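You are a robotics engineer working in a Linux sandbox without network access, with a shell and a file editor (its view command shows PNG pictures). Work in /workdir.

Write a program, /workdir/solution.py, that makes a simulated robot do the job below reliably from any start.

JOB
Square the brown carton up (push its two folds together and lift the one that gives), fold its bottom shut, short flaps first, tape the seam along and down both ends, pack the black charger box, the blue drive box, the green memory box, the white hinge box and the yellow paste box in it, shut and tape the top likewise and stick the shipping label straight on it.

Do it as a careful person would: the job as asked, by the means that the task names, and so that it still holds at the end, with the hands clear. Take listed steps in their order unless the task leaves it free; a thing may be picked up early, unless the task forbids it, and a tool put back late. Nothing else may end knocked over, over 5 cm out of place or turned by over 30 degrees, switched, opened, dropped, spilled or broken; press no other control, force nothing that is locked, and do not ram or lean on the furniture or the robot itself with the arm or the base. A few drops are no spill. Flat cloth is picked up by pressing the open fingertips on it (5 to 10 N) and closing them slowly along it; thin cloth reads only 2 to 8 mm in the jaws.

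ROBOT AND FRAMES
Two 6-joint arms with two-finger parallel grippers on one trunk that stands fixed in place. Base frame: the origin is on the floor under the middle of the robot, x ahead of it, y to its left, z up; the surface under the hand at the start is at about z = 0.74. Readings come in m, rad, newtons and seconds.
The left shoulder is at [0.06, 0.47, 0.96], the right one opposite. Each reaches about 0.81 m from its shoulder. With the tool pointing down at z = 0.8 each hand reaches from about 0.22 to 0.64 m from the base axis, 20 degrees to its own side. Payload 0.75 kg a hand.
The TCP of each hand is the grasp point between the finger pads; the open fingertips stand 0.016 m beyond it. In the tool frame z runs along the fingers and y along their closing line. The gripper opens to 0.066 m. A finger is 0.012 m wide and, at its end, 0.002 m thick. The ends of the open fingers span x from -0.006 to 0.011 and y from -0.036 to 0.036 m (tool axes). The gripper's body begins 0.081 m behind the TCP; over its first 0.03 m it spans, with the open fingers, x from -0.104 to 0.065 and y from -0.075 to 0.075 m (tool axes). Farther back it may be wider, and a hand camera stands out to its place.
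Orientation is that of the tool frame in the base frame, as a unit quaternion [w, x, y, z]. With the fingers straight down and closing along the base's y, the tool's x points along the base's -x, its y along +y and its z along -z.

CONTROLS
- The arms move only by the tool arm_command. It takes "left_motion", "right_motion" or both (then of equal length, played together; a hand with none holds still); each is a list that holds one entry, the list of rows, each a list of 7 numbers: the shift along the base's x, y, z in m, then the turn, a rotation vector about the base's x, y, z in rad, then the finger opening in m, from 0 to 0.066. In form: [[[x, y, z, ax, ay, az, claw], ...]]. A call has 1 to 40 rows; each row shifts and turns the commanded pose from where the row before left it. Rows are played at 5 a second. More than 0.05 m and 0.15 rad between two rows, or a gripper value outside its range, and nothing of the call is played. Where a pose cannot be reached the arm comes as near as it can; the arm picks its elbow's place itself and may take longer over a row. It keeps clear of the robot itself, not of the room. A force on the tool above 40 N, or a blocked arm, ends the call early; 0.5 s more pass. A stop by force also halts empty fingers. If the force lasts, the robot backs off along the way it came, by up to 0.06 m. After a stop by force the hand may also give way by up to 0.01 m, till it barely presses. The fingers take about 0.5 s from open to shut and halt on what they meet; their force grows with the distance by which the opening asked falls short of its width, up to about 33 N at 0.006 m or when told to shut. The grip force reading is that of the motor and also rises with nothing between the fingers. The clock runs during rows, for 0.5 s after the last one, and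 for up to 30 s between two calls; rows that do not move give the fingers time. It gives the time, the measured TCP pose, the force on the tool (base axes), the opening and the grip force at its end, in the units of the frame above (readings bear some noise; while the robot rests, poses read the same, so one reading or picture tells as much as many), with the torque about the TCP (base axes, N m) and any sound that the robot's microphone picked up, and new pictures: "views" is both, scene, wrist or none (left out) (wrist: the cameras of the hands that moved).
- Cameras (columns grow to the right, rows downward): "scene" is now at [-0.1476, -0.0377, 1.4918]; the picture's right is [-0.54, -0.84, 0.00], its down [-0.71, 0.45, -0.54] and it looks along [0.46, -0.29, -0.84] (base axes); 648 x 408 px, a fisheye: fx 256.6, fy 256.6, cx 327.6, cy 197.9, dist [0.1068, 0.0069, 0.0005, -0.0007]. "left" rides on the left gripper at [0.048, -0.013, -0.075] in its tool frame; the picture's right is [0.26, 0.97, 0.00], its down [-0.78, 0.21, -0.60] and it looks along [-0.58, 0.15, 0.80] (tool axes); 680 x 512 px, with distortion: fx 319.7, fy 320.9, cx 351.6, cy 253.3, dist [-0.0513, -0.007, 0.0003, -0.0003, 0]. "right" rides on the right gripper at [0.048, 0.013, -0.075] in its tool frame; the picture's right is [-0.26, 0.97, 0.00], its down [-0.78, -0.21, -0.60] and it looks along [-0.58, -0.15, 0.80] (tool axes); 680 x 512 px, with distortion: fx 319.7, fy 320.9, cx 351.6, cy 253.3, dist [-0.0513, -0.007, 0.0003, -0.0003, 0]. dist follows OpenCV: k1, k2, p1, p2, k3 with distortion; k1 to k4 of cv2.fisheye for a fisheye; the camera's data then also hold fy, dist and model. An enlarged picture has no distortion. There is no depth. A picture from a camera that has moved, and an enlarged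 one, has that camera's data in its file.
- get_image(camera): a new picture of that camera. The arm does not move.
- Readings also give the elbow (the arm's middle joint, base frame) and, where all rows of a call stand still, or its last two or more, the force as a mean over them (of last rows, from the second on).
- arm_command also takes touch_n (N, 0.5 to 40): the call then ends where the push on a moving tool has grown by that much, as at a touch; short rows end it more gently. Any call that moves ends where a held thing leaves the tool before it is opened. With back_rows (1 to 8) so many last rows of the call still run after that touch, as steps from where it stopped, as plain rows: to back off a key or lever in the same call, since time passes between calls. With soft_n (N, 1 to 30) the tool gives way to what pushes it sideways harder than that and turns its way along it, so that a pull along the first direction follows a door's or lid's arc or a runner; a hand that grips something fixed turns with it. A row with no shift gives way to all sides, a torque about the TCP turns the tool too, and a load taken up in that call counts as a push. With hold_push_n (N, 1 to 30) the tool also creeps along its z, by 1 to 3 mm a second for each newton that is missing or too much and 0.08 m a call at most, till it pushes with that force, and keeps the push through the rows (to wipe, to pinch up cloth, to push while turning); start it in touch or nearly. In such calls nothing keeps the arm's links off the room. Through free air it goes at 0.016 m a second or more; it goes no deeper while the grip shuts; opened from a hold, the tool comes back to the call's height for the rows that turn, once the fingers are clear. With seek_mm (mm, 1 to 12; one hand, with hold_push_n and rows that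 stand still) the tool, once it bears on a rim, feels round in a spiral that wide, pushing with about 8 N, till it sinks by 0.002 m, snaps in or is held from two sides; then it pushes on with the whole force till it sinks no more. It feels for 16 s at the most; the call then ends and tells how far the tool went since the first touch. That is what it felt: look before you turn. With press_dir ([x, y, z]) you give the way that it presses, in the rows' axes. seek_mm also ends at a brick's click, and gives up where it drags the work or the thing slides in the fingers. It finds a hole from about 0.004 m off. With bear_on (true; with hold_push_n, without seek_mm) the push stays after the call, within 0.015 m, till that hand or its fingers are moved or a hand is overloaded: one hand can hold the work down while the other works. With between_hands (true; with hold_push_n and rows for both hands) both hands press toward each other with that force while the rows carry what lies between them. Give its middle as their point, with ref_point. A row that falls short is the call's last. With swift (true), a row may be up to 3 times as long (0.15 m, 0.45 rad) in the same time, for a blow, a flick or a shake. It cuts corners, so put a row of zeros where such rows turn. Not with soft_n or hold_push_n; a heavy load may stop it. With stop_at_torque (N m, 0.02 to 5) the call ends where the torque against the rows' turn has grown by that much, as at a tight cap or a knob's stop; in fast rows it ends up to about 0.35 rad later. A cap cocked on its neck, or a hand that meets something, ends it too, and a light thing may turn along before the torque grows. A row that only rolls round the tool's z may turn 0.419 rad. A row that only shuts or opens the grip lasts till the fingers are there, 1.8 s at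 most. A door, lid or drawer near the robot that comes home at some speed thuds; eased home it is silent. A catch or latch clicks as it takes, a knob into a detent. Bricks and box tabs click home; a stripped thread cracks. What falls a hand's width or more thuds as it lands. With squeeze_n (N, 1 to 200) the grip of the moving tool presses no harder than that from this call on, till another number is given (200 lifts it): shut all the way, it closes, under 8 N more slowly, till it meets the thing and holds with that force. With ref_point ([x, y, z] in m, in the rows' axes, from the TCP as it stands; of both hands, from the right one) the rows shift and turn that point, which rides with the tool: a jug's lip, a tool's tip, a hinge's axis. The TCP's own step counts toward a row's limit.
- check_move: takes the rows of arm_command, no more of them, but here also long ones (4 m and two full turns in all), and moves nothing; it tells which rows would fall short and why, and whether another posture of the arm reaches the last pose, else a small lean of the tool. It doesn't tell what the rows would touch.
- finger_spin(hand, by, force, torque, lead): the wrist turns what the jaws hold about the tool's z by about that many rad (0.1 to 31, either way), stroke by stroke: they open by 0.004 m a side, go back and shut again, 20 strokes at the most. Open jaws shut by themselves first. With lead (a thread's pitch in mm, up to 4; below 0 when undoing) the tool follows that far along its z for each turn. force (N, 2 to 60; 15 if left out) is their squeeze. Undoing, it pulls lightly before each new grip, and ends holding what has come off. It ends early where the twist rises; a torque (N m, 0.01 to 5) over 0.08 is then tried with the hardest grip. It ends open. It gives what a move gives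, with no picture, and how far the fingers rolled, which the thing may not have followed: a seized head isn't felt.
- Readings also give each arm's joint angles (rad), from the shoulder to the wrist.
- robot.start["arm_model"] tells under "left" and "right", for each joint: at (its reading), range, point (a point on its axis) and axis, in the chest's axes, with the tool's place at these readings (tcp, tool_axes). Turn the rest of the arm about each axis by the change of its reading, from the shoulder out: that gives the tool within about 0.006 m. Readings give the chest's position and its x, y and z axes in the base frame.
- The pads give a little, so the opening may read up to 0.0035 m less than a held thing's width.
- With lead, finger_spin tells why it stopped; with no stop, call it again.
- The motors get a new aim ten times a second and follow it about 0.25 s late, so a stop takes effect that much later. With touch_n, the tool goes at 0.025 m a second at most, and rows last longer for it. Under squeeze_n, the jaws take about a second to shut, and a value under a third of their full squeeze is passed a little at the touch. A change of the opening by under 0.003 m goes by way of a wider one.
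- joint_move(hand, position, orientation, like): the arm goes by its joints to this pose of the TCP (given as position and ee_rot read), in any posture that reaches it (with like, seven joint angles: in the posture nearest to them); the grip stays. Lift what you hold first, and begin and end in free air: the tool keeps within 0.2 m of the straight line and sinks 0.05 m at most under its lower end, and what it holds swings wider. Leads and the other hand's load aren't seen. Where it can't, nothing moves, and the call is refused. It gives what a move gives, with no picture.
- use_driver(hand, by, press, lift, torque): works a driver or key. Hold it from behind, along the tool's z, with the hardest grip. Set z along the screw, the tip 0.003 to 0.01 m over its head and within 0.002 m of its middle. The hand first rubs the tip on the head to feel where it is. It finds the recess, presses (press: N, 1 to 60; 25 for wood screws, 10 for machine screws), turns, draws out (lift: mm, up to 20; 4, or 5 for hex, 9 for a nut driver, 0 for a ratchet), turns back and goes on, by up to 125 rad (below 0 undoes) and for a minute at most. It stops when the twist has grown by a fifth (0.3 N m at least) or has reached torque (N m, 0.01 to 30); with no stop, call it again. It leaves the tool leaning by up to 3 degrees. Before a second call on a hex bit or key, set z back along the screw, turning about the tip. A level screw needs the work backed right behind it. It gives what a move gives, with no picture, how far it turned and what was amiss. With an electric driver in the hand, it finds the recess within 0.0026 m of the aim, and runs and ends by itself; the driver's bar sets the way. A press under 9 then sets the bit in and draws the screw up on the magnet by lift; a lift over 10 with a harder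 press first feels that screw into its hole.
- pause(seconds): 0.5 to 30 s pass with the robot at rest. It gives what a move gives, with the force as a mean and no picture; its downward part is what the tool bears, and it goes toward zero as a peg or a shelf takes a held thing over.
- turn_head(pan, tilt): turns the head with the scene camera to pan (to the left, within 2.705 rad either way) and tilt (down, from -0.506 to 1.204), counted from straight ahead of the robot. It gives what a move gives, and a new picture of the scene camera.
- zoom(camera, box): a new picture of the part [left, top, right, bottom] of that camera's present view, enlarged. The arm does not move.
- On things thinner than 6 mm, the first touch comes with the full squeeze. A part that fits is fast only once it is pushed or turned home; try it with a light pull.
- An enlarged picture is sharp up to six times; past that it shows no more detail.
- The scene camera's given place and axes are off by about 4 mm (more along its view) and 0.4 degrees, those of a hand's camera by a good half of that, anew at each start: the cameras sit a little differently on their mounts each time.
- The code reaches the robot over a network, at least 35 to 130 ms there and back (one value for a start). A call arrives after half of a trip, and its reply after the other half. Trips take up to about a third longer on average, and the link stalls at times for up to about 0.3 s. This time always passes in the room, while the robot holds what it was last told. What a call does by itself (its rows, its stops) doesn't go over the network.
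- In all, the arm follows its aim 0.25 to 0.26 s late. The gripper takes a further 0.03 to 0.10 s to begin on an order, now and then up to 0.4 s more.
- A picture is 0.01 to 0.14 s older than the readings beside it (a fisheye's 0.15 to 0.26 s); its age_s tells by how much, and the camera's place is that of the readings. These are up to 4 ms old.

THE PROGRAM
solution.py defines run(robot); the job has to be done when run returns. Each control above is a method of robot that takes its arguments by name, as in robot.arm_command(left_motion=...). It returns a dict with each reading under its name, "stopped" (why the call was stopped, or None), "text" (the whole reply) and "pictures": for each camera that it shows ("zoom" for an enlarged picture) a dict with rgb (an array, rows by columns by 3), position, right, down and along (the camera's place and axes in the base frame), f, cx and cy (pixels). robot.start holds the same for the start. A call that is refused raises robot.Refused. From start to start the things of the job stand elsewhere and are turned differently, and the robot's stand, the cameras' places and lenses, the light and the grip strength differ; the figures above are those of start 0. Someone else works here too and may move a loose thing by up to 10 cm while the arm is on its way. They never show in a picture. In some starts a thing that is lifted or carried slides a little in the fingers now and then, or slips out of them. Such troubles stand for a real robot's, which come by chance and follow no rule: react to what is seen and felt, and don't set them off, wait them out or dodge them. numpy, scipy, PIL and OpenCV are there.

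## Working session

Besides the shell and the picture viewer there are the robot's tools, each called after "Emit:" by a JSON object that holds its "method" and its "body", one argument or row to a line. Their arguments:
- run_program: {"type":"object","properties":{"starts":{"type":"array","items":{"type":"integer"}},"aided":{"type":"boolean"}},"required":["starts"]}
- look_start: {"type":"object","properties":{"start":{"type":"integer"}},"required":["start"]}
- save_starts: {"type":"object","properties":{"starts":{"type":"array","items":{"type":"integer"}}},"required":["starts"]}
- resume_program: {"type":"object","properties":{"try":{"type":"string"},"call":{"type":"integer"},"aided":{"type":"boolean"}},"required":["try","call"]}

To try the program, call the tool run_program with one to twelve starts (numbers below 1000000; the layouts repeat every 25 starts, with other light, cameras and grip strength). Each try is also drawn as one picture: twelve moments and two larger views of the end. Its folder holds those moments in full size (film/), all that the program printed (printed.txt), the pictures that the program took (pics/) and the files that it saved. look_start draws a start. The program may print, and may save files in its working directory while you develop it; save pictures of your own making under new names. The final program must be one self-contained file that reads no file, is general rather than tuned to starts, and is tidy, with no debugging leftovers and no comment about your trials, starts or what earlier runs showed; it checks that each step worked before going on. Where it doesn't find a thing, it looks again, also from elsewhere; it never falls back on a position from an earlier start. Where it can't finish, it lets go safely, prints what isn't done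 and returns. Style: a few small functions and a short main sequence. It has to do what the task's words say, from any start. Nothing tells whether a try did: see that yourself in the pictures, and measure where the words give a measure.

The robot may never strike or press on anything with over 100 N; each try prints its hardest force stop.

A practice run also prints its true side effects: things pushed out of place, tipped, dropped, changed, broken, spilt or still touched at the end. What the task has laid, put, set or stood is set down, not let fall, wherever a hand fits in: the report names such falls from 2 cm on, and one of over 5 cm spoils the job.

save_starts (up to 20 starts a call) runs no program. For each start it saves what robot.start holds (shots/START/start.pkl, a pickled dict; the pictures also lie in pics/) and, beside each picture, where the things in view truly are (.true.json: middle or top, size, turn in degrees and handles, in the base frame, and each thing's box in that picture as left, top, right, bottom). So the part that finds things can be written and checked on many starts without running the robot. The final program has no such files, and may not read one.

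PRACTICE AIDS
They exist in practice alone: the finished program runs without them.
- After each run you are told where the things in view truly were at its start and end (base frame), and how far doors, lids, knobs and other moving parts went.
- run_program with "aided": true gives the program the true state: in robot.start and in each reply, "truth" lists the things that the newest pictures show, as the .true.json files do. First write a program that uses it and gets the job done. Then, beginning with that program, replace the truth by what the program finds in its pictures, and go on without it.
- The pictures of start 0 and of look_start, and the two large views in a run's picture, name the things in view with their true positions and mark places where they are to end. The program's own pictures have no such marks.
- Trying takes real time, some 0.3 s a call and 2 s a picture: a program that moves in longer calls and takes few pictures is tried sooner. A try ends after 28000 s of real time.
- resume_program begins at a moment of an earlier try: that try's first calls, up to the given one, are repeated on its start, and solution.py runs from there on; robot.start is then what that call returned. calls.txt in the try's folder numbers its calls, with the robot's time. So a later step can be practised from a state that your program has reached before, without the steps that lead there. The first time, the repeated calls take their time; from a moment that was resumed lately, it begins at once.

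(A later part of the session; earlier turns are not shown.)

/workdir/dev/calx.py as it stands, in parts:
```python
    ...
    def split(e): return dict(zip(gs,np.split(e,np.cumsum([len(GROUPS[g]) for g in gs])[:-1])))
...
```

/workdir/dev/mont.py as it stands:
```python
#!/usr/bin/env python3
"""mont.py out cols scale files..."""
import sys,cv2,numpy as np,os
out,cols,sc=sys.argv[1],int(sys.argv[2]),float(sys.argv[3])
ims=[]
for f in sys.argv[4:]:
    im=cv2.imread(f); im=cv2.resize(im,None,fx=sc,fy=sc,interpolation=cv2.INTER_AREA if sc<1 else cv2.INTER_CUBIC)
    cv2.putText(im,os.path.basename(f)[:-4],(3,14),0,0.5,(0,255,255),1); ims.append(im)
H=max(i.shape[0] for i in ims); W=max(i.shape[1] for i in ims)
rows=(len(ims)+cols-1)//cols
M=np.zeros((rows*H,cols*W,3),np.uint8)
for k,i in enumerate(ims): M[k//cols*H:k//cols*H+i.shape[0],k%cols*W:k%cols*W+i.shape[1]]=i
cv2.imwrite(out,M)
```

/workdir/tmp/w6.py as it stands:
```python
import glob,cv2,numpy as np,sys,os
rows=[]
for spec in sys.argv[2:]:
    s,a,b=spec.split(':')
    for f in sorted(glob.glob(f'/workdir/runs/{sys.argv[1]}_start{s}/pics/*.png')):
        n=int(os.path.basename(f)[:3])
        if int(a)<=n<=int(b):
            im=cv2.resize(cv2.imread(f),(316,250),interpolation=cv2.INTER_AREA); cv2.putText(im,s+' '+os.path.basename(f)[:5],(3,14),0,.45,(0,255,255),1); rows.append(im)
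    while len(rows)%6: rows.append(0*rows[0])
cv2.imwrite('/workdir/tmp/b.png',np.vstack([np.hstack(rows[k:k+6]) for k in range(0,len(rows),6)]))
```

View /workdir/runs/080_start64414/film.png

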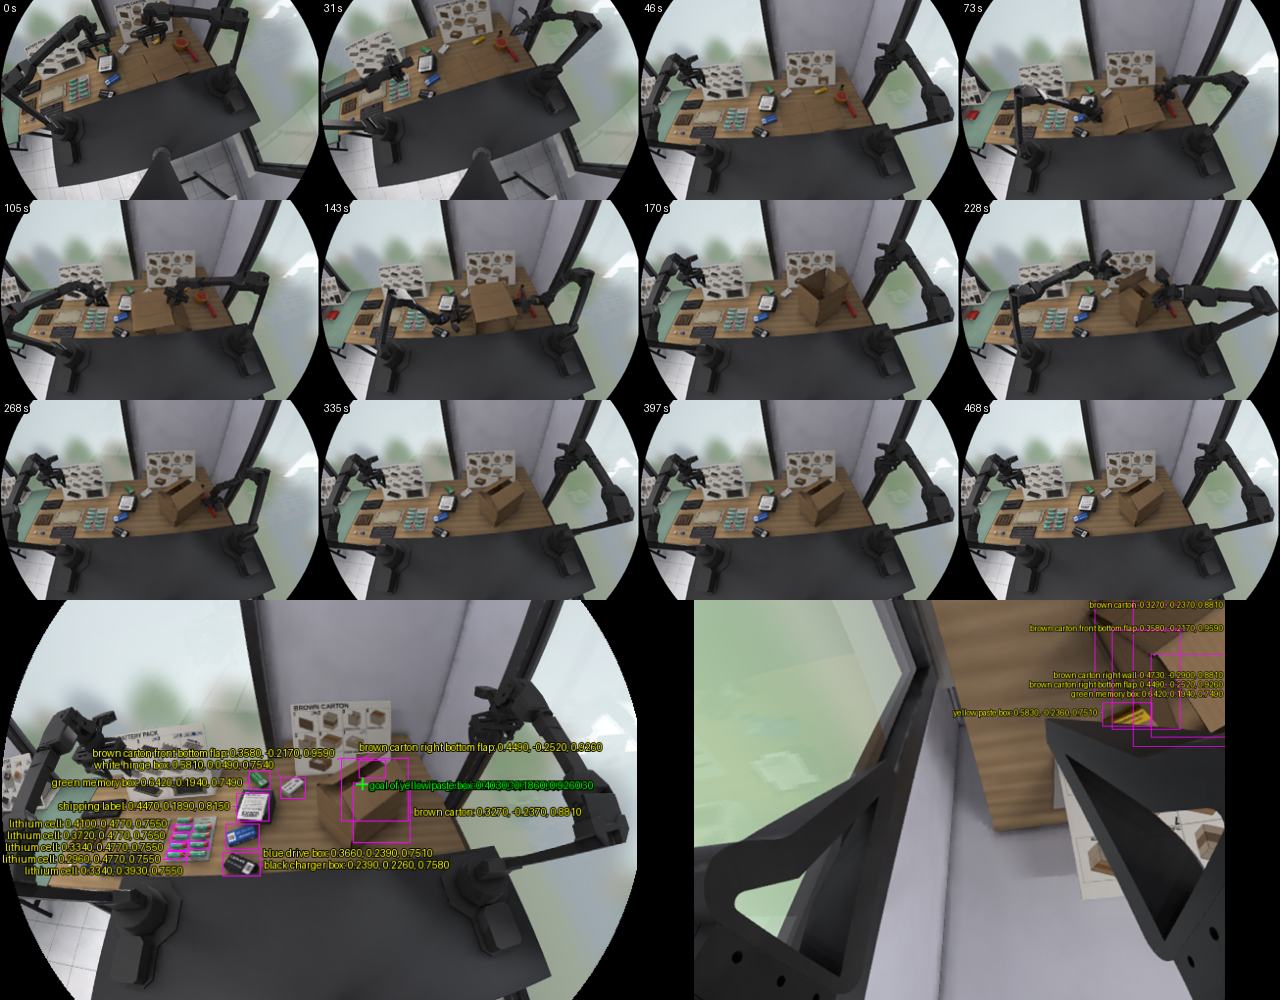

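```bash
cd /workdir && sed -i 's/(316,250)/(475,400)/; s/%6/%4/; s/k:k+6/k:k+4/; s/len(rows),6)/len(rows),4)/' tmp/w6.py && python3 tmp/w6.py 080 64414:144:179; sed -n '175,290p' src/70_tape.py; grep -n "def back_off" -A25 src/*.py; grep -n "def lose" -A16 src/*.py
```

```text
    brace = Aim(push=rig.left.push * Z - 0.7 * push[1] * carton.lid[:3, 1])
    rig.heard = ""
    rig.move({rig.right: plan.run, rig.left: [brace] * len(way)}, speed=0.035 if push.any() else 0.06, spin=0.4)
    probe(rig, carton)
    return "rip" in rig.heard


def sunk(arm, push):
    """How far the roller has gone beyond its aim, as a shift in the axes in which its push is given."""
    return unit(push) * np.clip(place(arm.pose - arm.goal, arm.contact) @ unit(arm.push), 0, 0.005)


def land(rig, carton, stroke, stop):
    """Set the roller on at a stop, harder and deeper and then to either side, till the tape takes.

    Gives the push and the offset with which to roll on."""
    clear = -LIFT_OFF * unit(stroke.push)
    for aside in np.outer((0, 0.007, -0.007), X):
        roll(rig, carton, [stop], offset=aside + clear)
        with contextlib.suppress(Failed):
            locate(rig, "carton")
        if stroke is not UP_THE_END:
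            find_hold(rig, 3.5 * DEG)
        roll(rig, carton, [stop], offset=aside + clear / 2)
        offset = aside
        for share in (1, 1.2, 1.4, 1.6):
            taken = roll(rig, carton, [stop], share * stroke.push, offset)
            offset = offset + sunk(rig.right, stroke.push)
            if taken:
                return (share + 0.1) * stroke.push, offset
            if rig.right.width > HANDLE_WIDTH + 0.003:
                break
        roll(rig, carton, [stop], offset=aside + clear)
    note("no rip at", stop)
    return 1.3 * stroke.push, 0 * Z


def lay_tape(rig, carton, stroke):
    """Roll through a stroke's stops. Land anew wherever the tape has not come along, or the gun would twist out of pried fingers."""
    if stroke.way:
        roll(rig, carton, stroke.way)
    pried = rig.right.width + 0.0009
    push, offset = land(rig, carton, stroke, stroke.stops[0])
    for last, stop in zip(stroke.stops, stroke.stops[1:]):
        if rig.right.width > pried:
            roll(rig, carton, [last], offset=-LIFT_OFF * unit(push))
        elif roll(rig, carton, [stop], push, offset):
            offset = offset + sunk(rig.right, push)
            continue
        push, offset = land(rig, carton, stroke, stop)


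def lay_strip(rig, carton):
    """Roll one strip up the right end wall, along the seam and down the left end wall, and cut it."""
    first, shut, _ = plan_taping(rig, carton)
    first, shut = approach(rig, "carton", [first, shut], close=False)
    find_hold(rig, 0.8 * DEG)
    rig.play([shut], np.s_[1:4], speed=0.05, rest=2)
    carton.flaps = CARD
    lay_tape(rig, carton, UP_THE_END)
    lay_tape(rig, carton, ONTO_THE_TOP)
    roll(rig, carton, ONTO_THE_TOP.stops[-1:], offset=0.005 * Z)
    rig.play([shut], np.s_[4:], speed=0.1)
    down = plan_hold_down(rig, carton, plan_roller(rig, carton, places_of(ALONG, DOWN_THE_END[-1]) + CUT, onward=True))
    rig.enter(down)
    rig.play([down], np.s_[1:3], speed=0.05)
    lay_tape(rig, carton, ALONG)
    has_room = lambda stroke: sound([plan_roller(rig, carton, places_of(stroke) + CUT, stroke.push, onward=True)], 0.25)
    lay_tape(rig, carton, next(filter(has_room, DOWN_THE_END), DOWN_THE_END[-1]))
    roll(rig, carton, CUT)
    rig.play([down], np.s_[3:], speed=0.1)


def seam_views(rig, carton):
    """Pictures of the top by the head, and of each end wall by a hand."""
    yield rig.survey(carton.corners)
    for arm in rig.arms:
        wall = place(carton.lid, [0, arm.side * BODY[1], -0.01])
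        square = wrap(bearing(-arm.side * carton.lid[:3, 1]) - bearing(wall - arm.shoulder)) / DEG
        plan = plan_lookout(rig, arm, wall, square + np.array([0, -20, 20, -40, 40]))
        if sound([plan]):
            yield glance(rig, plan)


def bare_places(carton, views):
    """Those places along the seam, and down to 3 cm on the end walls, that are no more orange than the card beside them."""
    places = np.array([[0, y, CARD] for y in np.linspace(-0.11, 0.11, 12)]
                      + [[0, side * BODY[1], -depth] for side in (-1, 1) for depth in (0.015, 0.031)])
    normals = np.where(places[:, 2:] > 0, Z, np.sign(places) * Y) @ carton.lid[:3, :3].T
    across = place(carton.lid, places[:, None] + np.outer((-0.036, -0.012, 0.012, 0.036), X))
    orange = np.full(len(places), np.nan)
    for view in views:
        _, red, yellow = np.einsum("pkt,k->tp", view.tones_at(view.pixels(across)), [-0.5, 0.5, 0.5, -0.5])
        faced = (unit(view.eye - across[:, 1]) * normals).sum(1) > 0.25
        orange = np.fmax(orange, np.where(faced, red + np.maximum(yellow, 0) / 2, np.nan))
    note("orange", np.round(orange * 100))
    return places[orange < 0.1]


def tape_seam(rig, carton):
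    make_ready(rig, carton, plan_gun_work)
    try:
        take_gun(rig)
        locate(rig, "carton")
        lay_strip(rig, carton)
    except Failed:
        carton.flaps = AJAR
        back_off(rig)
        raise
    finally:
        if "tape gun" not in rig.world:
            persist(rig, put_gun_back)
    locate(rig, "carton")
    views = list(seam_views(rig, carton))
    keep("tape", dict(carton=carton, views=[pack_view(v) for v in views]))
    if len(bare_places(carton, views)):
src/90_main.py:21:def back_off(rig):
src/90_main.py-22-    """Stop pressing and lift the hands; draw the empty ones back and park them."""
src/90_main.py-23-    busy = [arm for arm in rig.arms if np.abs(arm.joints - PARKED).max() > 0.2]
src/90_main.py-24-    for arm in busy:
src/90_main.py-25-        rig.sync(arm)
src/90_main.py-26-    for arm in busy:
src/90_main.py-27-        if len(arm.carried):
src/90_main.py-28-            rig.move({arm: [shifted(arm.goal, 0.1 * Z)]}, speed=0.08)
src/90_main.py-29-        else:
src/90_main.py-30-            rig.grip(arm, min(OPEN, max(arm.width, arm.opening) + 0.012))
src/90_main.py-31-            rig.move({arm: [shifted(arm.goal @ pose(-0.03 * Z), 0.03 * Z)]}, speed=0.08)
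src/90_main.py-32-    park(rig, *(arm for arm in busy if not len(arm.carried)))
src/90_main.py-33-
src/90_main.py-34-
src/90_main.py-35-def persist(rig, step, *arguments, tries=4):
src/90_main.py-36-    """Do a step, and after trouble back off and try it again."""
src/90_main.py-37-    for left in reversed(range(tries)):
src/90_main.py-38-        try:
src/90_main.py-39-            return step(rig, *arguments)
src/90_main.py-40-        except Failed as trouble:
src/90_main.py-41-            note("TROUBLE", trouble)
src/90_main.py-42-            if not left:
src/90_main.py-43-                raise
src/90_main.py-44-            print(f"Trying again, as {trouble}.")
src/90_main.py-45-            with contextlib.suppress(Failed):
src/90_main.py-46-                back_off(rig)
src/50_finding.py:164:def lose(rig, arm, name, thing, hold):
src/50_finding.py-165-    """Note that a thing, which the hand had at this pose in the thing's frame, lies on the table under it."""
src/50_finding.py-166-    held = arm.pose @ inverse(hold)
src/50_finding.py-167-    thing.frame = level(*held[:2, 3], thing.frame[2, 3], bearing(held[:3, 0]))
src/50_finding.py-168-    rig.world[name] = thing
src/50_finding.py-169-    arm.carry()
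src/50_finding.py-170-
src/50_finding.py-171-
src/50_finding.py-172-def approach(rig, name, plans, close=True):
src/50_finding.py-173-    """Bring the hands to a thing and look at it again, with their own cameras first if close; fit the plans to where it is."""
src/50_finding.py-174-    corners = rig.world[name].corners
src/50_finding.py-175-    rig.enter(*plans)
src/50_finding.py-176-    change = locate(rig, name, [plan.arm for plan in plans] * close)
src/50_finding.py-177-    if np.linalg.norm(place(change, corners) - corners, axis=1).max() > 0.015:
src/50_finding.py-178-        raise Failed(f"the {name} is no longer where it was")
src/50_finding.py-179-    return [displaced(plan, change) for plan in plans]
src/50_finding.py-180-
```

View /workdir/tmp/b.png

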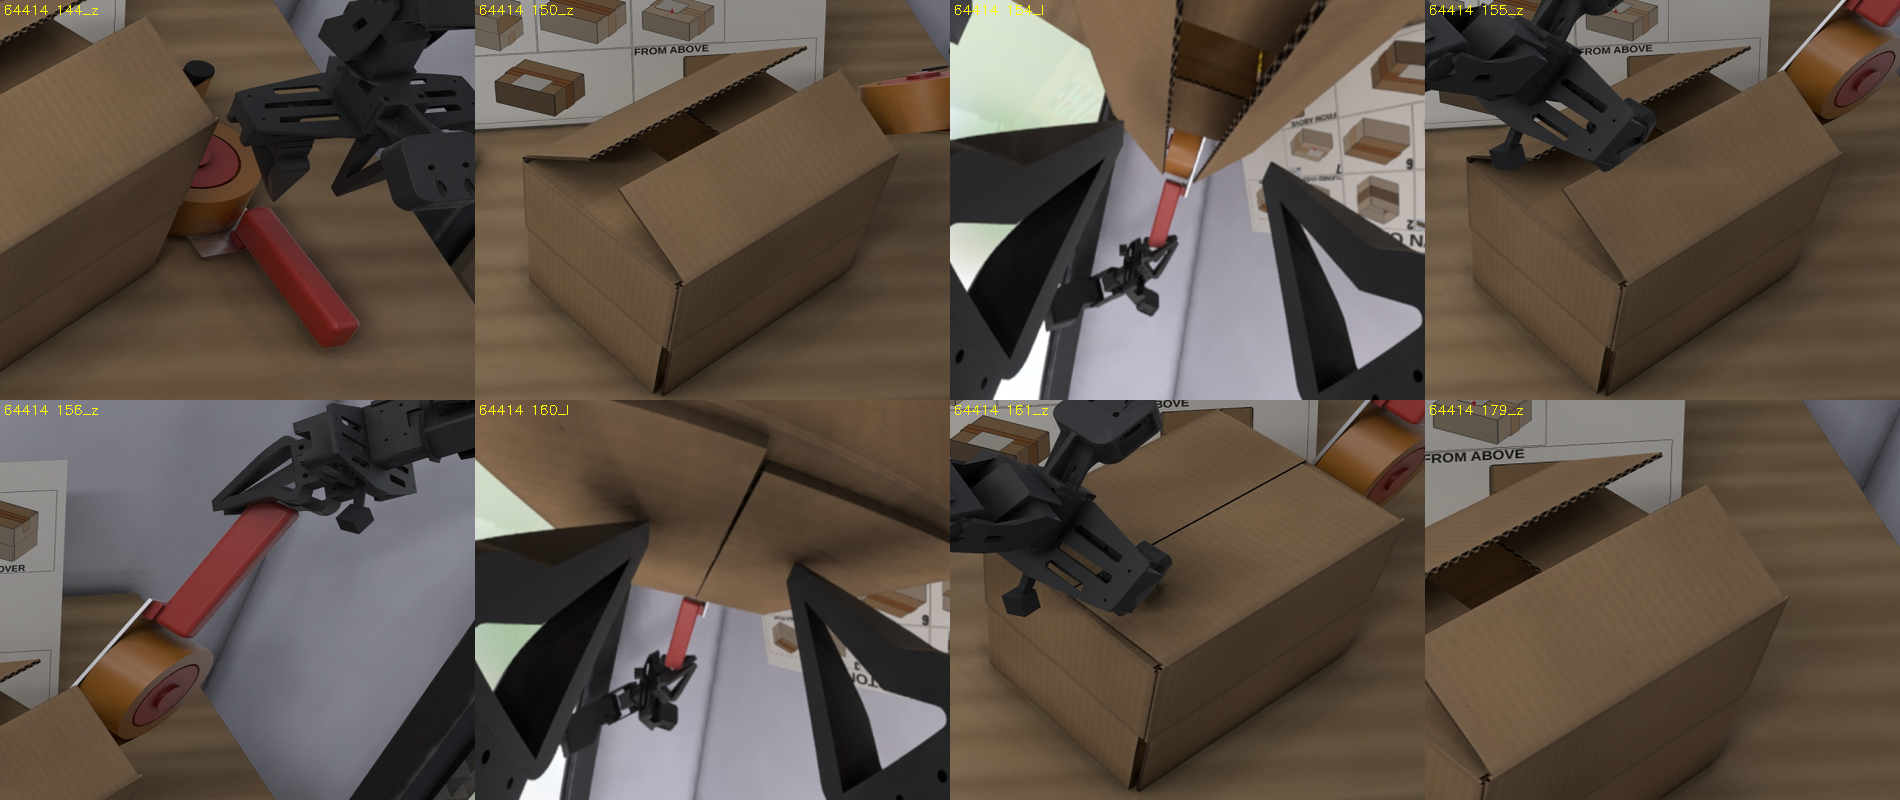

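```bash
cd /workdir && grep -n "def find_hold" -A32 src/*.py | cut -d- -f3- | cut -c1-200; grep -n "class Gun" -B14 -A50 src/40_things.py | cut -d- -f2- | cut -c1-200; grep -n "def grip" -A22 src/20_robot.py| cut -d- -f2-; cat > solution.py <<'E'
import numpy as np
def run(robot):
    s=robot.start
    print(s['text'][:1500])
    r=robot.zoom(camera='scene',box=[400,60,620,280])
    r=robot.get_image(camera='right')
    r=robot.pause(seconds=1); print(r['text'][:1200])
    r=robot.zoom(camera='scene',box=[400,60,620,280])
E
```

```text
src/50_finding.py:229:def find_hold(rig, play):
    """Note how the gun sits in the hand: it can turn on the pads, twist between them by some play, and hardly shift."""
    arm = rig.right
    views = [rig.survey(block(place(arm.pose @ inverse(GUN_HOLD), ROLL), 0.11))]
    views[0].blind = rig.left.shades()
    gun = lambda raised: arm.pose @ pose(0 * Z, turn([0, raised, -play / 2])) @ inverse(GUN_HOLD)
    best = Gun.look.fit(views, gun(play / 4), [0.0015, 0.0007, 0.0015, 0.5 * DEG, play / 2, play], 0.004, GUN_HOLD)
    if not sure(best):
        loose = [Gun.look.fit(views, gun(raised * DEG), [0.006, 0.001, 0.006, DEG, 4 * DEG, 4 * DEG], 0.002, GUN_HOLD)
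                 for raised in (0, 12, 24, 34, 42)]
        best = max([best, *filter(sure, loose)], key=lambda seen: seen.score)
    witness(rig, "held gun", best, views)
    if np.linalg.norm(gap(gun(0), best.frame)[3:]) > 16 * DEG:
        raise Failed("the tape gun has turned in the fingers")
    if best.share > 0.22:
        take_hold(arm, inverse(best.frame) @ arm.pose)
        parts = [(self.wall(number), "brown") for number in range(4)]
        for number, (way, out) in itertools.product(range(4), zip((1, -1), self.ends)):
            out = CARD if number % 2 and self.short_flaps_in and way == 2 - self.tumbles else out
            parts.append((self.flap(number, way, np.arccos((out - CARD) / (FLAP - CARD))), None if CARD < out < FLAP else "brown"))
        return Look(parts, 0.022)

    def distance(self, points):
        if self.hollow:
            local = place(inverse(self.lid), points)
            sideways = (np.abs(local[..., :2]) - BODY[:2] + CARD).max(-1)
            return np.hypot(sideways, np.maximum(local[..., 2] - FLAP + 0.025, 0))
        return self.solid.distance(points)


124:class Gun:
    """The tape gun where it lies."""

    look = Look([(Disc(ROLL + 0.024 * Z, 0.0355), "red"), (Disc(ROLL + 0.024 * Z, ROLL_RADIUS), "orange"),
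                 (Disc(ROLLER + 0.027 * Z, 0.0122), "black"), (Solid(pose(HANDLE), HANDLE_HALF - 0.001), "red")], 0.013)
    frame, home, returned = pose(TABLE * Z), pose(), True

    @property
    def at_home(self):
        astray = gap(self.home, self.frame)
        return np.linalg.norm(astray[:3]) < 0.025 and abs(astray[5]) < 22 * DEG

    @property
    def corners(self):
        return place(self.frame, GUN_OUTLINE)

    def distance(self, points):
        local = place(inverse(self.frame), points)
        rounds = [np.maximum(np.linalg.norm((local - middle)[..., :2], axis=-1) - radius, local[..., 2] - 0.06)
                  for middle, radius in ((ROLL, ROLL_RADIUS), (ROLLER - [0.015, -0.008, 0], 0.03))]
        return np.min(rounds + [Solid(pose(HANDLE), HANDLE_HALF).distance(local)], axis=0)


class Clutter:
    """Whatever else stands on the table, from a map of its heights on every sixth point of the table's grid."""

    def __init__(self, heights):
        self.cell = 6 * GRAIN
        free = heights[..., None] <= np.arange(50) * self.cell
        self.room = (ndimage.distance_transform_edt(free) - 0.5).astype(np.float32) * self.cell

    def distance(self, points):
        cells = np.moveaxis((points - TABLE_GRID[0, 0]) / self.cell, -1, 0)
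        return ndimage.map_coordinates(self.room, cells, order=1, mode="nearest")
318:    def grip(self, arm, opening, squeeze=200):
        self.move({arm: [Aim(opening=opening)]}, rest=3 if squeeze > 40 else 7, squeeze_n=squeeze)

    @contextlib.contextmanager
    def supposing(self, changes):
        """Plan for a while as if these solids were in the world; None takes one out."""
        kept = self.world
        self.world = {name: solid for name, solid in {**kept, **changes}.items() if solid}
        try:
            yield
        finally:
            self.world = kept

    def room(self, points, ignore=()):
        """How far each point is from the nearest solid."""
        return np.min([solid.distance(points) for name, solid in self.world.items() if name not in ignore], axis=0)

    def sweep(self, points):
        """How much room the carton has where it takes up these points."""
        points = np.reshape(points, (-1, 3))
        return Sweep(self.room(points, ("table", "carton")).min() / 0.03, points)

    def clearance(self, arm, postures, opening, touch=(), beside=None):
```

Emit:
{"method": "resume_program", "body": {
  "try": "080_start64414",
  "call": 122
}}

```text
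start 64414: the program ran to its end; ended at 278 s after 4 calls; force stops 0; side effects: sp gun is still touched; picture: runs/081_start64414/film.png
truly, at the start (base frame, m): brown carton middle [0.34, -0.037, 0.742], turned -83.0 degrees; black charger box middle [0.239, 0.226, 0.758], turned -118.0 degrees; brown carton inside top [0.295, -0.043, 0.833], turned -83.0 degrees; blue drive box middle [0.342, 0.178, 0.751], turned 110.0 degrees; green memory box middle [0.642, 0.194, 0.749], turned -142.0 degrees; white hinge box middle [0.581, 0.049, 0.754], turned -47.0 degrees; yellow paste box middle [0.583, -0.236, 0.751], turned 111.0 degrees; shipping label middle [0.447, 0.189, 0.815], turned -99.0 degrees; brown carton back wall middle [0.363, -0.215, 0.752], turned to 178.0 degrees (shut 90.0, open 0.0); brown carton back bottom flap middle [0.267, -0.228, 0.752], turned to 0.0 degrees (shut 90.0, open 0.0); brown carton left wall middle [0.336, -0.007, 0.749], turned to 2.0 degrees (shut 90.0, open 0.0); brown carton front bottom flap middle [0.244, -0.049, 0.742], turned to 0.0 degrees (shut 90.0, open 0.0); brown carton back top flap middle [0.458, -0.203, 0.752], turned to 0.0 degrees (shut 90.0, open 0.0); brown carton left bottom flap middle [0.244, -0.019, 0.749], turned to 0.0 degrees (shut 90.0, open 0.0); label feeder middle [0.469, 0.186, 0.777], turned -99.0 degrees; brown carton front top flap middle [0.435, -0.024, 0.742], turned to 0.0 degrees (shut 90.0, open 0.0)
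truly, at the end (base frame, m): brown carton middle [0.328, -0.236, 0.881], turned -56.0 degrees; black charger box middle [0.239, 0.226, 0.758], turned -118.0 degrees; blue drive box middle [0.366, 0.239, 0.751], turned 110.0 degrees; green memory box middle [0.642, 0.194, 0.749], turned -142.0 degrees; white hinge box middle [0.581, 0.049, 0.754], turned -47.0 degrees; yellow paste box middle [0.583, -0.236, 0.751], turned 111.0 degrees; shipping label middle [0.447, 0.189, 0.815], turned -99.0 degrees; red tape gun middle [0.441, -0.398, 0.951], turned 0.0 degrees; brown carton right wall middle [0.474, -0.289, 0.881], turned to 87.9 degrees (shut 90.0, open 0.0); brown carton right bottom flap middle [0.449, -0.25, 0.926], turned to 92.5 degrees (shut 90.0, open 0.0); brown carton front bottom flap middle [0.358, -0.216, 0.96], turned to 53.0 degrees (shut 90.0, open 0.0); brown carton right top flap middle [0.473, -0.289, 0.789], turned to -0.0 degrees (shut 90.0, open 0.0); brown carton back bottom flap middle [0.453, -0.16, 0.96], turned to 53.1 degrees (shut 90.0, open 0.0); brown carton front top flap middle [0.328, -0.236, 0.785], turned to 0.2 degrees (shut 90.0, open 0.0); brown carton left bottom flap middle [0.362, -0.125, 0.928], turned to 90.5 degrees (shut 90.0, open 0.0); brown carton back wall middle [0.484, -0.139, 0.881], turned to 92.1 degrees (shut 90.0, open 0.0)
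truly, parts that move: brown carton back wall turns from 90 (shut) to 0 (open) degrees: 178 at the start, 45 to 178 on the way, 92.1 at the end; brown carton back bottom flap turns from 90 (shut) to 0 (open) degrees: 0 at the start, 0 to 90.3 on the way, 53.1 at the end; brown carton left wall turns from 90 (shut) to 0 (open) degrees: 2 at the start, 2 to 135 on the way, 87.9 at the end; brown carton front bottom flap turns from 90 (shut) to 0 (open) degrees: 0 at the start, 0 to 90.3 on the way, 53 at the end; brown carton back top flap turns from 90 (shut) to 0 (open) degrees: 0 at the start, 0 to 3.2 on the way, 1 at the end; brown carton left bottom flap turns from 90 (shut) to 0 (open) degrees: 0 at the start, 0 to 148.1 on the way, 90.5 at the end; brown carton front top flap turns from 90 (shut) to 0 (open) degrees: 0 at the start, -1.9 to 0.7 on the way, 0.2 at the end; brown carton left top flap turns from 90 (shut) to 0 (open) degrees: 0 at the start, 0 to 0 on the way, -0 at the end
t: 276.1
left_position: [0.3446, 0.4998, 1.1168]
left_ee_rot: [0.093, -0.002, 0.996, 0.011]
left_force: [1.2, 0.3, 0.5]
left_mean force: [1.18, -0.17, 0.3]
left_wrist_torque: [0.0, 0.0, 0.03]
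left_width: 0.0659
left_finger_force: 0.0
left_joint angles: [-0.101, -0.349, 0.0, 1.751, -0.003, 1.553, -0.099]
left_elbow: [0.0152, 0.4651, 1.2611]
right_position: [0.3829, -0.4145, 0.9779]
right_ee_rot: [-0.023, 1.0, -0.02, 0.002]
right_force: [-0.7, 0.9, -5.4]
right_mean force: [0.24, 0.0, -6.56]
right_wrist_torque: [-0.1, 0.26, -0.04]
right_width: 0.0193
right_finger_force: 32.9
right_joint angles: [0.143, -0.072, 0.0, 1.934, 0.047, 1.267, -2.974]
right_elbow: [0.0977, -0.4664, 1.262]
right joints allow a turn about the tool's z of: [5.934, 0.0]
chest position: [0.0, 0.0, 0.9601]
chest axes: [[1.0, 0.0, -0.0001], [0.0, 1.0, 0.0001], [0.0001, -0.0001, 1.0]]
head pan, tilt: [-0.098, 0.85]
t: 277.9
left_position: [0.3445, 0.4998, 1.1168]
left_ee_rot: [0.093, -0.002, 0.996, 0.011]
left_force: [1.7, -0.4, -0.3]
left_mean force: [1.14, -0.28, 0.34]
left_wrist_torque: [0.0, -0.02, 0.05]
left_width: 0.0659
left_finger_force: 0.1
left_joint angles: [-0.101, -0.349, 0.0, 1.751, -0.003, 1.553, -0.099]
left_elbow: [0.0152, 0.4651, 1.2611]
right_position: [0.3832, -0.4145, 0.9784]
right_ee_rot: [-0.024, 1.0, -0.02, 0.003]
right_force: [0.7, 0.3, -6.3]
right_mean force: [0.5, 0.16, -6.19]
right_wrist_torque: [-0.16, 0.25, -0.01]
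right_width: 0.0193
right_finger_force: 33.3
right_joint angles: [0.143, -0.073, 0.0, 1.932, 0.047, 1.267, -2.974]
right_elbow: [0.0977, -0.4664, 1.262]
chest position: [0.0, 0.0, 0.9601]
chest axes: [[1.0, 0.0, -0.0001], [0.0, 1.0, 0.0001], [0.0001, -0.0001, 1.0]]
head pan, tilt: [-0.098, 0.85]
```

```bash
cd /workdir && cp tmp/solution_079.py solution.py; ls runs/081_start64414/pics; python3 dev/mont.py tmp/a.png 3 1 $(ls runs/081_start64414/pics/*.png | tail -3); grep -n "^ROLL\|^HANDLE\|^GUN_" src/*.py; grep -n "def sure" -A5 src/*.py; grep -n "def holds" -A4 src/*.py; grep -h "held gun" runs/078*/printed.txt runs/078*/log.txt 2>/dev/null | head -5; cat dev/lg.sh
```

```text
151_zoom.json
151_zoom.png
152_right.json
152_right.png
154_zoom.json
154_zoom.png
src/40_things.py:15:ROLLER, ROLLER_RADIUS = np.array([0.141, -0.0495, 0.027]), 0.0128
src/40_things.py:16:ROLL, ROLL_RADIUS = np.array([0.039, 0.009, 0.027]), 0.054
src/40_things.py:17:HANDLE, HANDLE_HALF = np.array([-0.088, -0.016, 0.027]), np.array([0.065, 0.01, 0.016])
src/40_things.py:18:GUN_WEIGHT, HANDLE_WIDTH = 4.5, 2 * HANDLE_HALF[1]
src/40_things.py:19:GUN_OUTLINE = np.vstack([ring(middle + side * 0.027 * Z, radius, count) for side in (-1, 1) for middle, radius, count in
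src/70_tape.py:6:GUN_GRASP = fingertips([-0.062, -0.015, 0.002], aim(-Z, -Y))
src/70_tape.py:8:GUN_HOLD = pose([-0.0625, -0.014, 0.007], turn([5.3 * DEG, -DROOP, -1 * DEG]) @ GUN_GRASP[:3, :3])
src/50_finding.py:11:def sure(seen):
src/50_finding.py-12-    return seen.share > 0.3 and seen.score > 0.03
src/50_finding.py-13-
src/50_finding.py-14-
src/50_finding.py-15-def bare_table(view):
src/50_finding.py-16-    """Where the panorama shows wood, shiny patches included, and where it shows something else."""
src/20_robot.py:70:    def holds(self):
src/20_robot.py-71-        """Whether the fingers are held apart by a load."""
src/20_robot.py-72-        return len(self.carried) > 0 and self.width > self.opening + 0.003
src/20_robot.py-73-
src/20_robot.py-74-    def build(self, errors):
#!/bin/bash
# lg.sh run start from to : compact log between calls
cd /workdir; awk -v a=${3:-0} -v b=${4:-9999} '{n=substr($1,2)+0} $1~/^\[[0-9]+\]/ && n>=a && n<=b' runs/$1_start$2/log.txt | grep -vE "\] (way|plan|box|CHECKPOINT|bundle|scan|snap) " | grep -E "${G:-.}" | sed -E "s/ \[[-0-9. ]{20,}\]//g; s/ r[0-9.]+ F/ F/g; s/\[ +/[/g; s/ +/ /g; s/([^0-9])0\./\1./g; s/'//g" | cut -c1-${W:-190}
```

View /workdir/tmp/a.png

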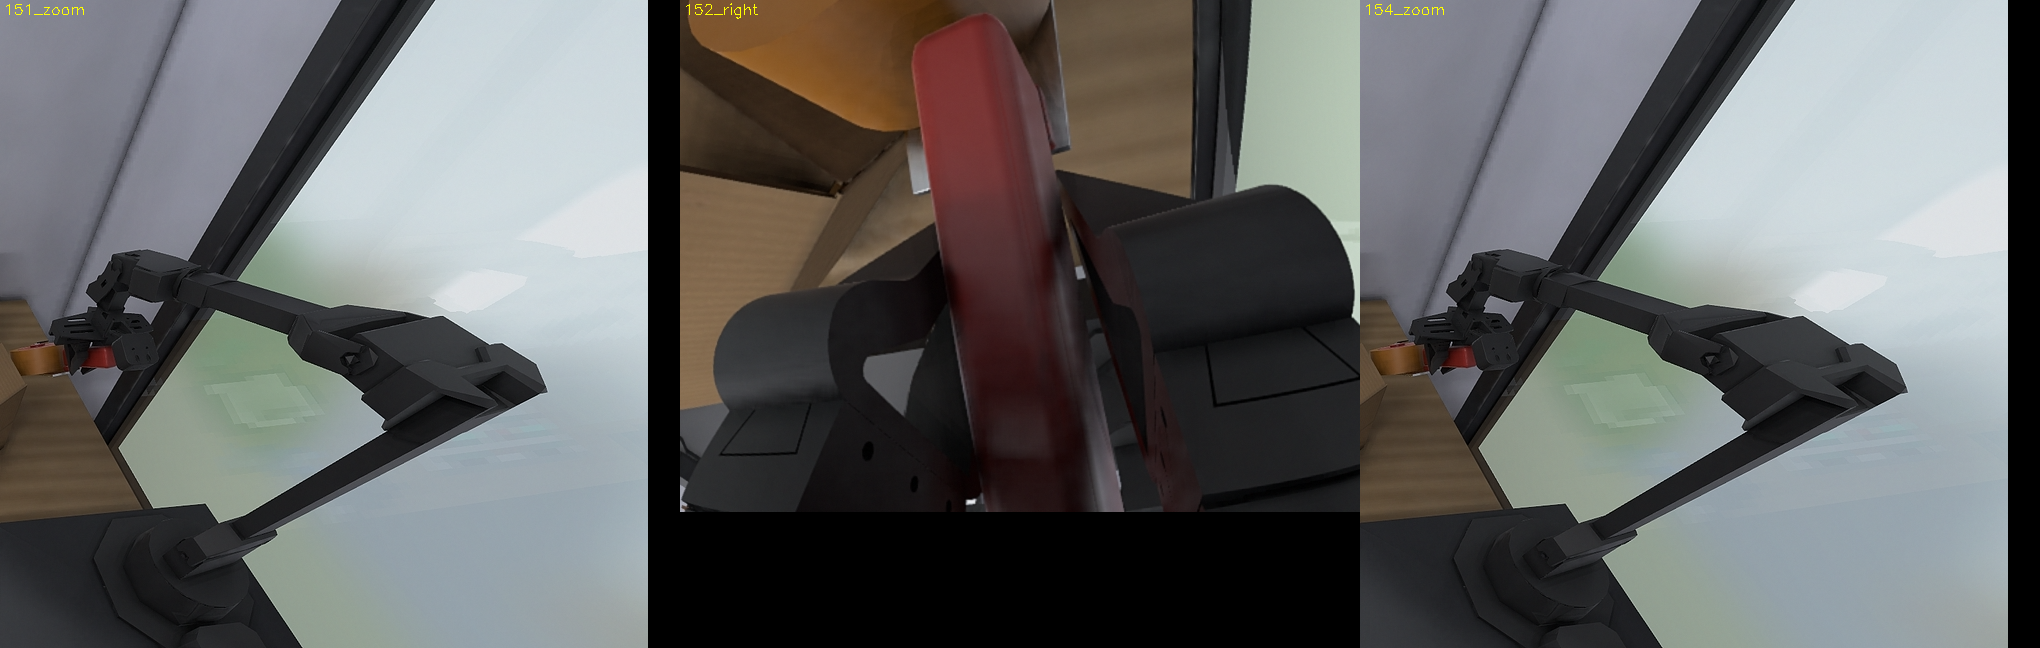

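```bash
cd /workdir && cat > solution.py <<'E'
import numpy as np
def run(robot):
    s=robot.start
    print([l for l in s['text'].split('\n') if not l.startswith(('left','chest'))])
    r=robot.zoom(camera='scene',box=[380,40,620,280])
    r=robot.get_image(camera='right')
    r=robot.get_image(camera='scene')
E
for s in 125 133 145 137 122 124 105 114 106 123 113 101; do grep -h "held gun" runs/078_start$s/log.txt | sed -E 's/ +/ /g' | cut -c1-60 | tr '\n' ';' | sed -E 's/SEE held gun//g' | cut -c1-420; echo; done
```

```text
(no output)
```

Emit:
{"method": "resume_program", "body": {
  "try": "080_start64414",
  "call": 124
}}

```text
start 64414: the program ran to its end; ended at 284 s after 3 calls; force stops 0; side effects: sp gun is still touched; picture: runs/082_start64414/film.png
truly, at the start (base frame, m): brown carton middle [0.34, -0.037, 0.742], turned -83.0 degrees; black charger box middle [0.239, 0.226, 0.758], turned -118.0 degrees; brown carton inside top [0.295, -0.043, 0.833], turned -83.0 degrees; blue drive box middle [0.342, 0.178, 0.751], turned 110.0 degrees; green memory box middle [0.642, 0.194, 0.749], turned -142.0 degrees; white hinge box middle [0.581, 0.049, 0.754], turned -47.0 degrees; yellow paste box middle [0.583, -0.236, 0.751], turned 111.0 degrees; shipping label middle [0.447, 0.189, 0.815], turned -99.0 degrees; brown carton back wall middle [0.363, -0.215, 0.752], turned to 178.0 degrees (shut 90.0, open 0.0); brown carton back bottom flap middle [0.267, -0.228, 0.752], turned to 0.0 degrees (shut 90.0, open 0.0); brown carton left wall middle [0.336, -0.007, 0.749], turned to 2.0 degrees (shut 90.0, open 0.0); brown carton front bottom flap middle [0.244, -0.049, 0.742], turned to 0.0 degrees (shut 90.0,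 open 0.0); brown carton back top flap middle [0.458, -0.203, 0.752], turned to 0.0 degrees (shut 90.0, open 0.0); brown carton left bottom flap middle [0.244, -0.019, 0.749], turned to 0.0 degrees (shut 90.0, open 0.0); label feeder middle [0.469, 0.186, 0.777], turned -99.0 degrees; brown carton front top flap middle [0.435, -0.024, 0.742], turned to 0.0 degrees (shut 90.0, open 0.0)
truly, at the end (base frame, m): brown carton middle [0.328, -0.236, 0.881], turned -56.0 degrees; black charger box middle [0.239, 0.226, 0.758], turned -118.0 degrees; blue drive box middle [0.366, 0.239, 0.751], turned 110.0 degrees; green memory box middle [0.642, 0.194, 0.749], turned -142.0 degrees; white hinge box middle [0.581, 0.049, 0.754], turned -47.0 degrees; yellow paste box middle [0.583, -0.236, 0.751], turned 111.0 degrees; shipping label middle [0.447, 0.189, 0.815], turned -99.0 degrees; red tape gun middle [0.576, -0.444, 1.006], turned 123.0 degrees; brown carton right bottom flap middle [0.449, -0.25, 0.926], turned to 92.5 degrees (shut 90.0, open 0.0); brown carton back bottom flap middle [0.453, -0.16, 0.96], turned to 53.1 degrees (shut 90.0, open 0.0); brown carton front bottom flap middle [0.358, -0.216, 0.96], turned to 53.0 degrees (shut 90.0, open 0.0); lithium cell middle [0.334, 0.477, 0.755], turned -90.0 degrees; lithium cell middle [0.372, 0.477, 0.755], turned 90.0 degrees; lithium cell middle [0.296, 0.477, 0.755], turned -90.0 degrees; lithium cell middle [0.41, 0.477, 0.755], turned 90.0 degrees; lithium cell middle [0.448, 0.477, 0.755], turned -90.0 degrees
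truly, parts that move: brown carton back wall turns from 90 (shut) to 0 (open) degrees: 178 at the start, 92.1 to 178 on the way, 92.1 at the end; brown carton back bottom flap turns from 90 (shut) to 0 (open) degrees: 0 at the start, 0 to 53.1 on the way, 53.1 at the end; brown carton left wall turns from 90 (shut) to 0 (open) degrees: 2 at the start, 2 to 2 on the way, 2 at the end; brown carton front bottom flap turns from 90 (shut) to 0 (open) degrees: 0 at the start, 0 to 53 on the way, 53 at the end; brown carton back top flap turns from 90 (shut) to 0 (open) degrees: 0 at the start, 0 to 0 on the way, 0 at the end; brown carton left bottom flap turns from 90 (shut) to 0 (open) degrees: 0 at the start, 0 to 90.5 on the way, 90.5 at the end; brown carton front top flap turns from 90 (shut) to 0 (open) degrees: 0 at the start, 0 to 0.2 on the way, 0.2 at the end; brown carton right wall turns from 90 (shut) to 0 (open) degrees: 87.9 at the start, 87.9 to 87.9 on the way, 87.9 at the end
['t: 284.2', 'right_position: [0.6027, -0.4511, 1.0742]', 'right_ee_rot: [0.314, -0.09, 0.886, 0.328]', 'right_force: [-6.8, 2.3, -4.6]', 'right_mean force: [-5.7, 1.25, -5.61]', 'right_wrist_torque: [-0.09, -0.15, 0.0]', 'right_width: 0.0193', 'right_finger_force: 32.9', 'right_joint angles: [-0.241, 0.347, 0.0, 1.323, 0.929, 1.173, -0.691]', 'right_elbow: [0.2147, -0.5094, 1.22]', "right joints allow a turn about the tool's z of: [3.665, -2.269]", 'head pan, tilt: [-0.098, 0.85]']
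```

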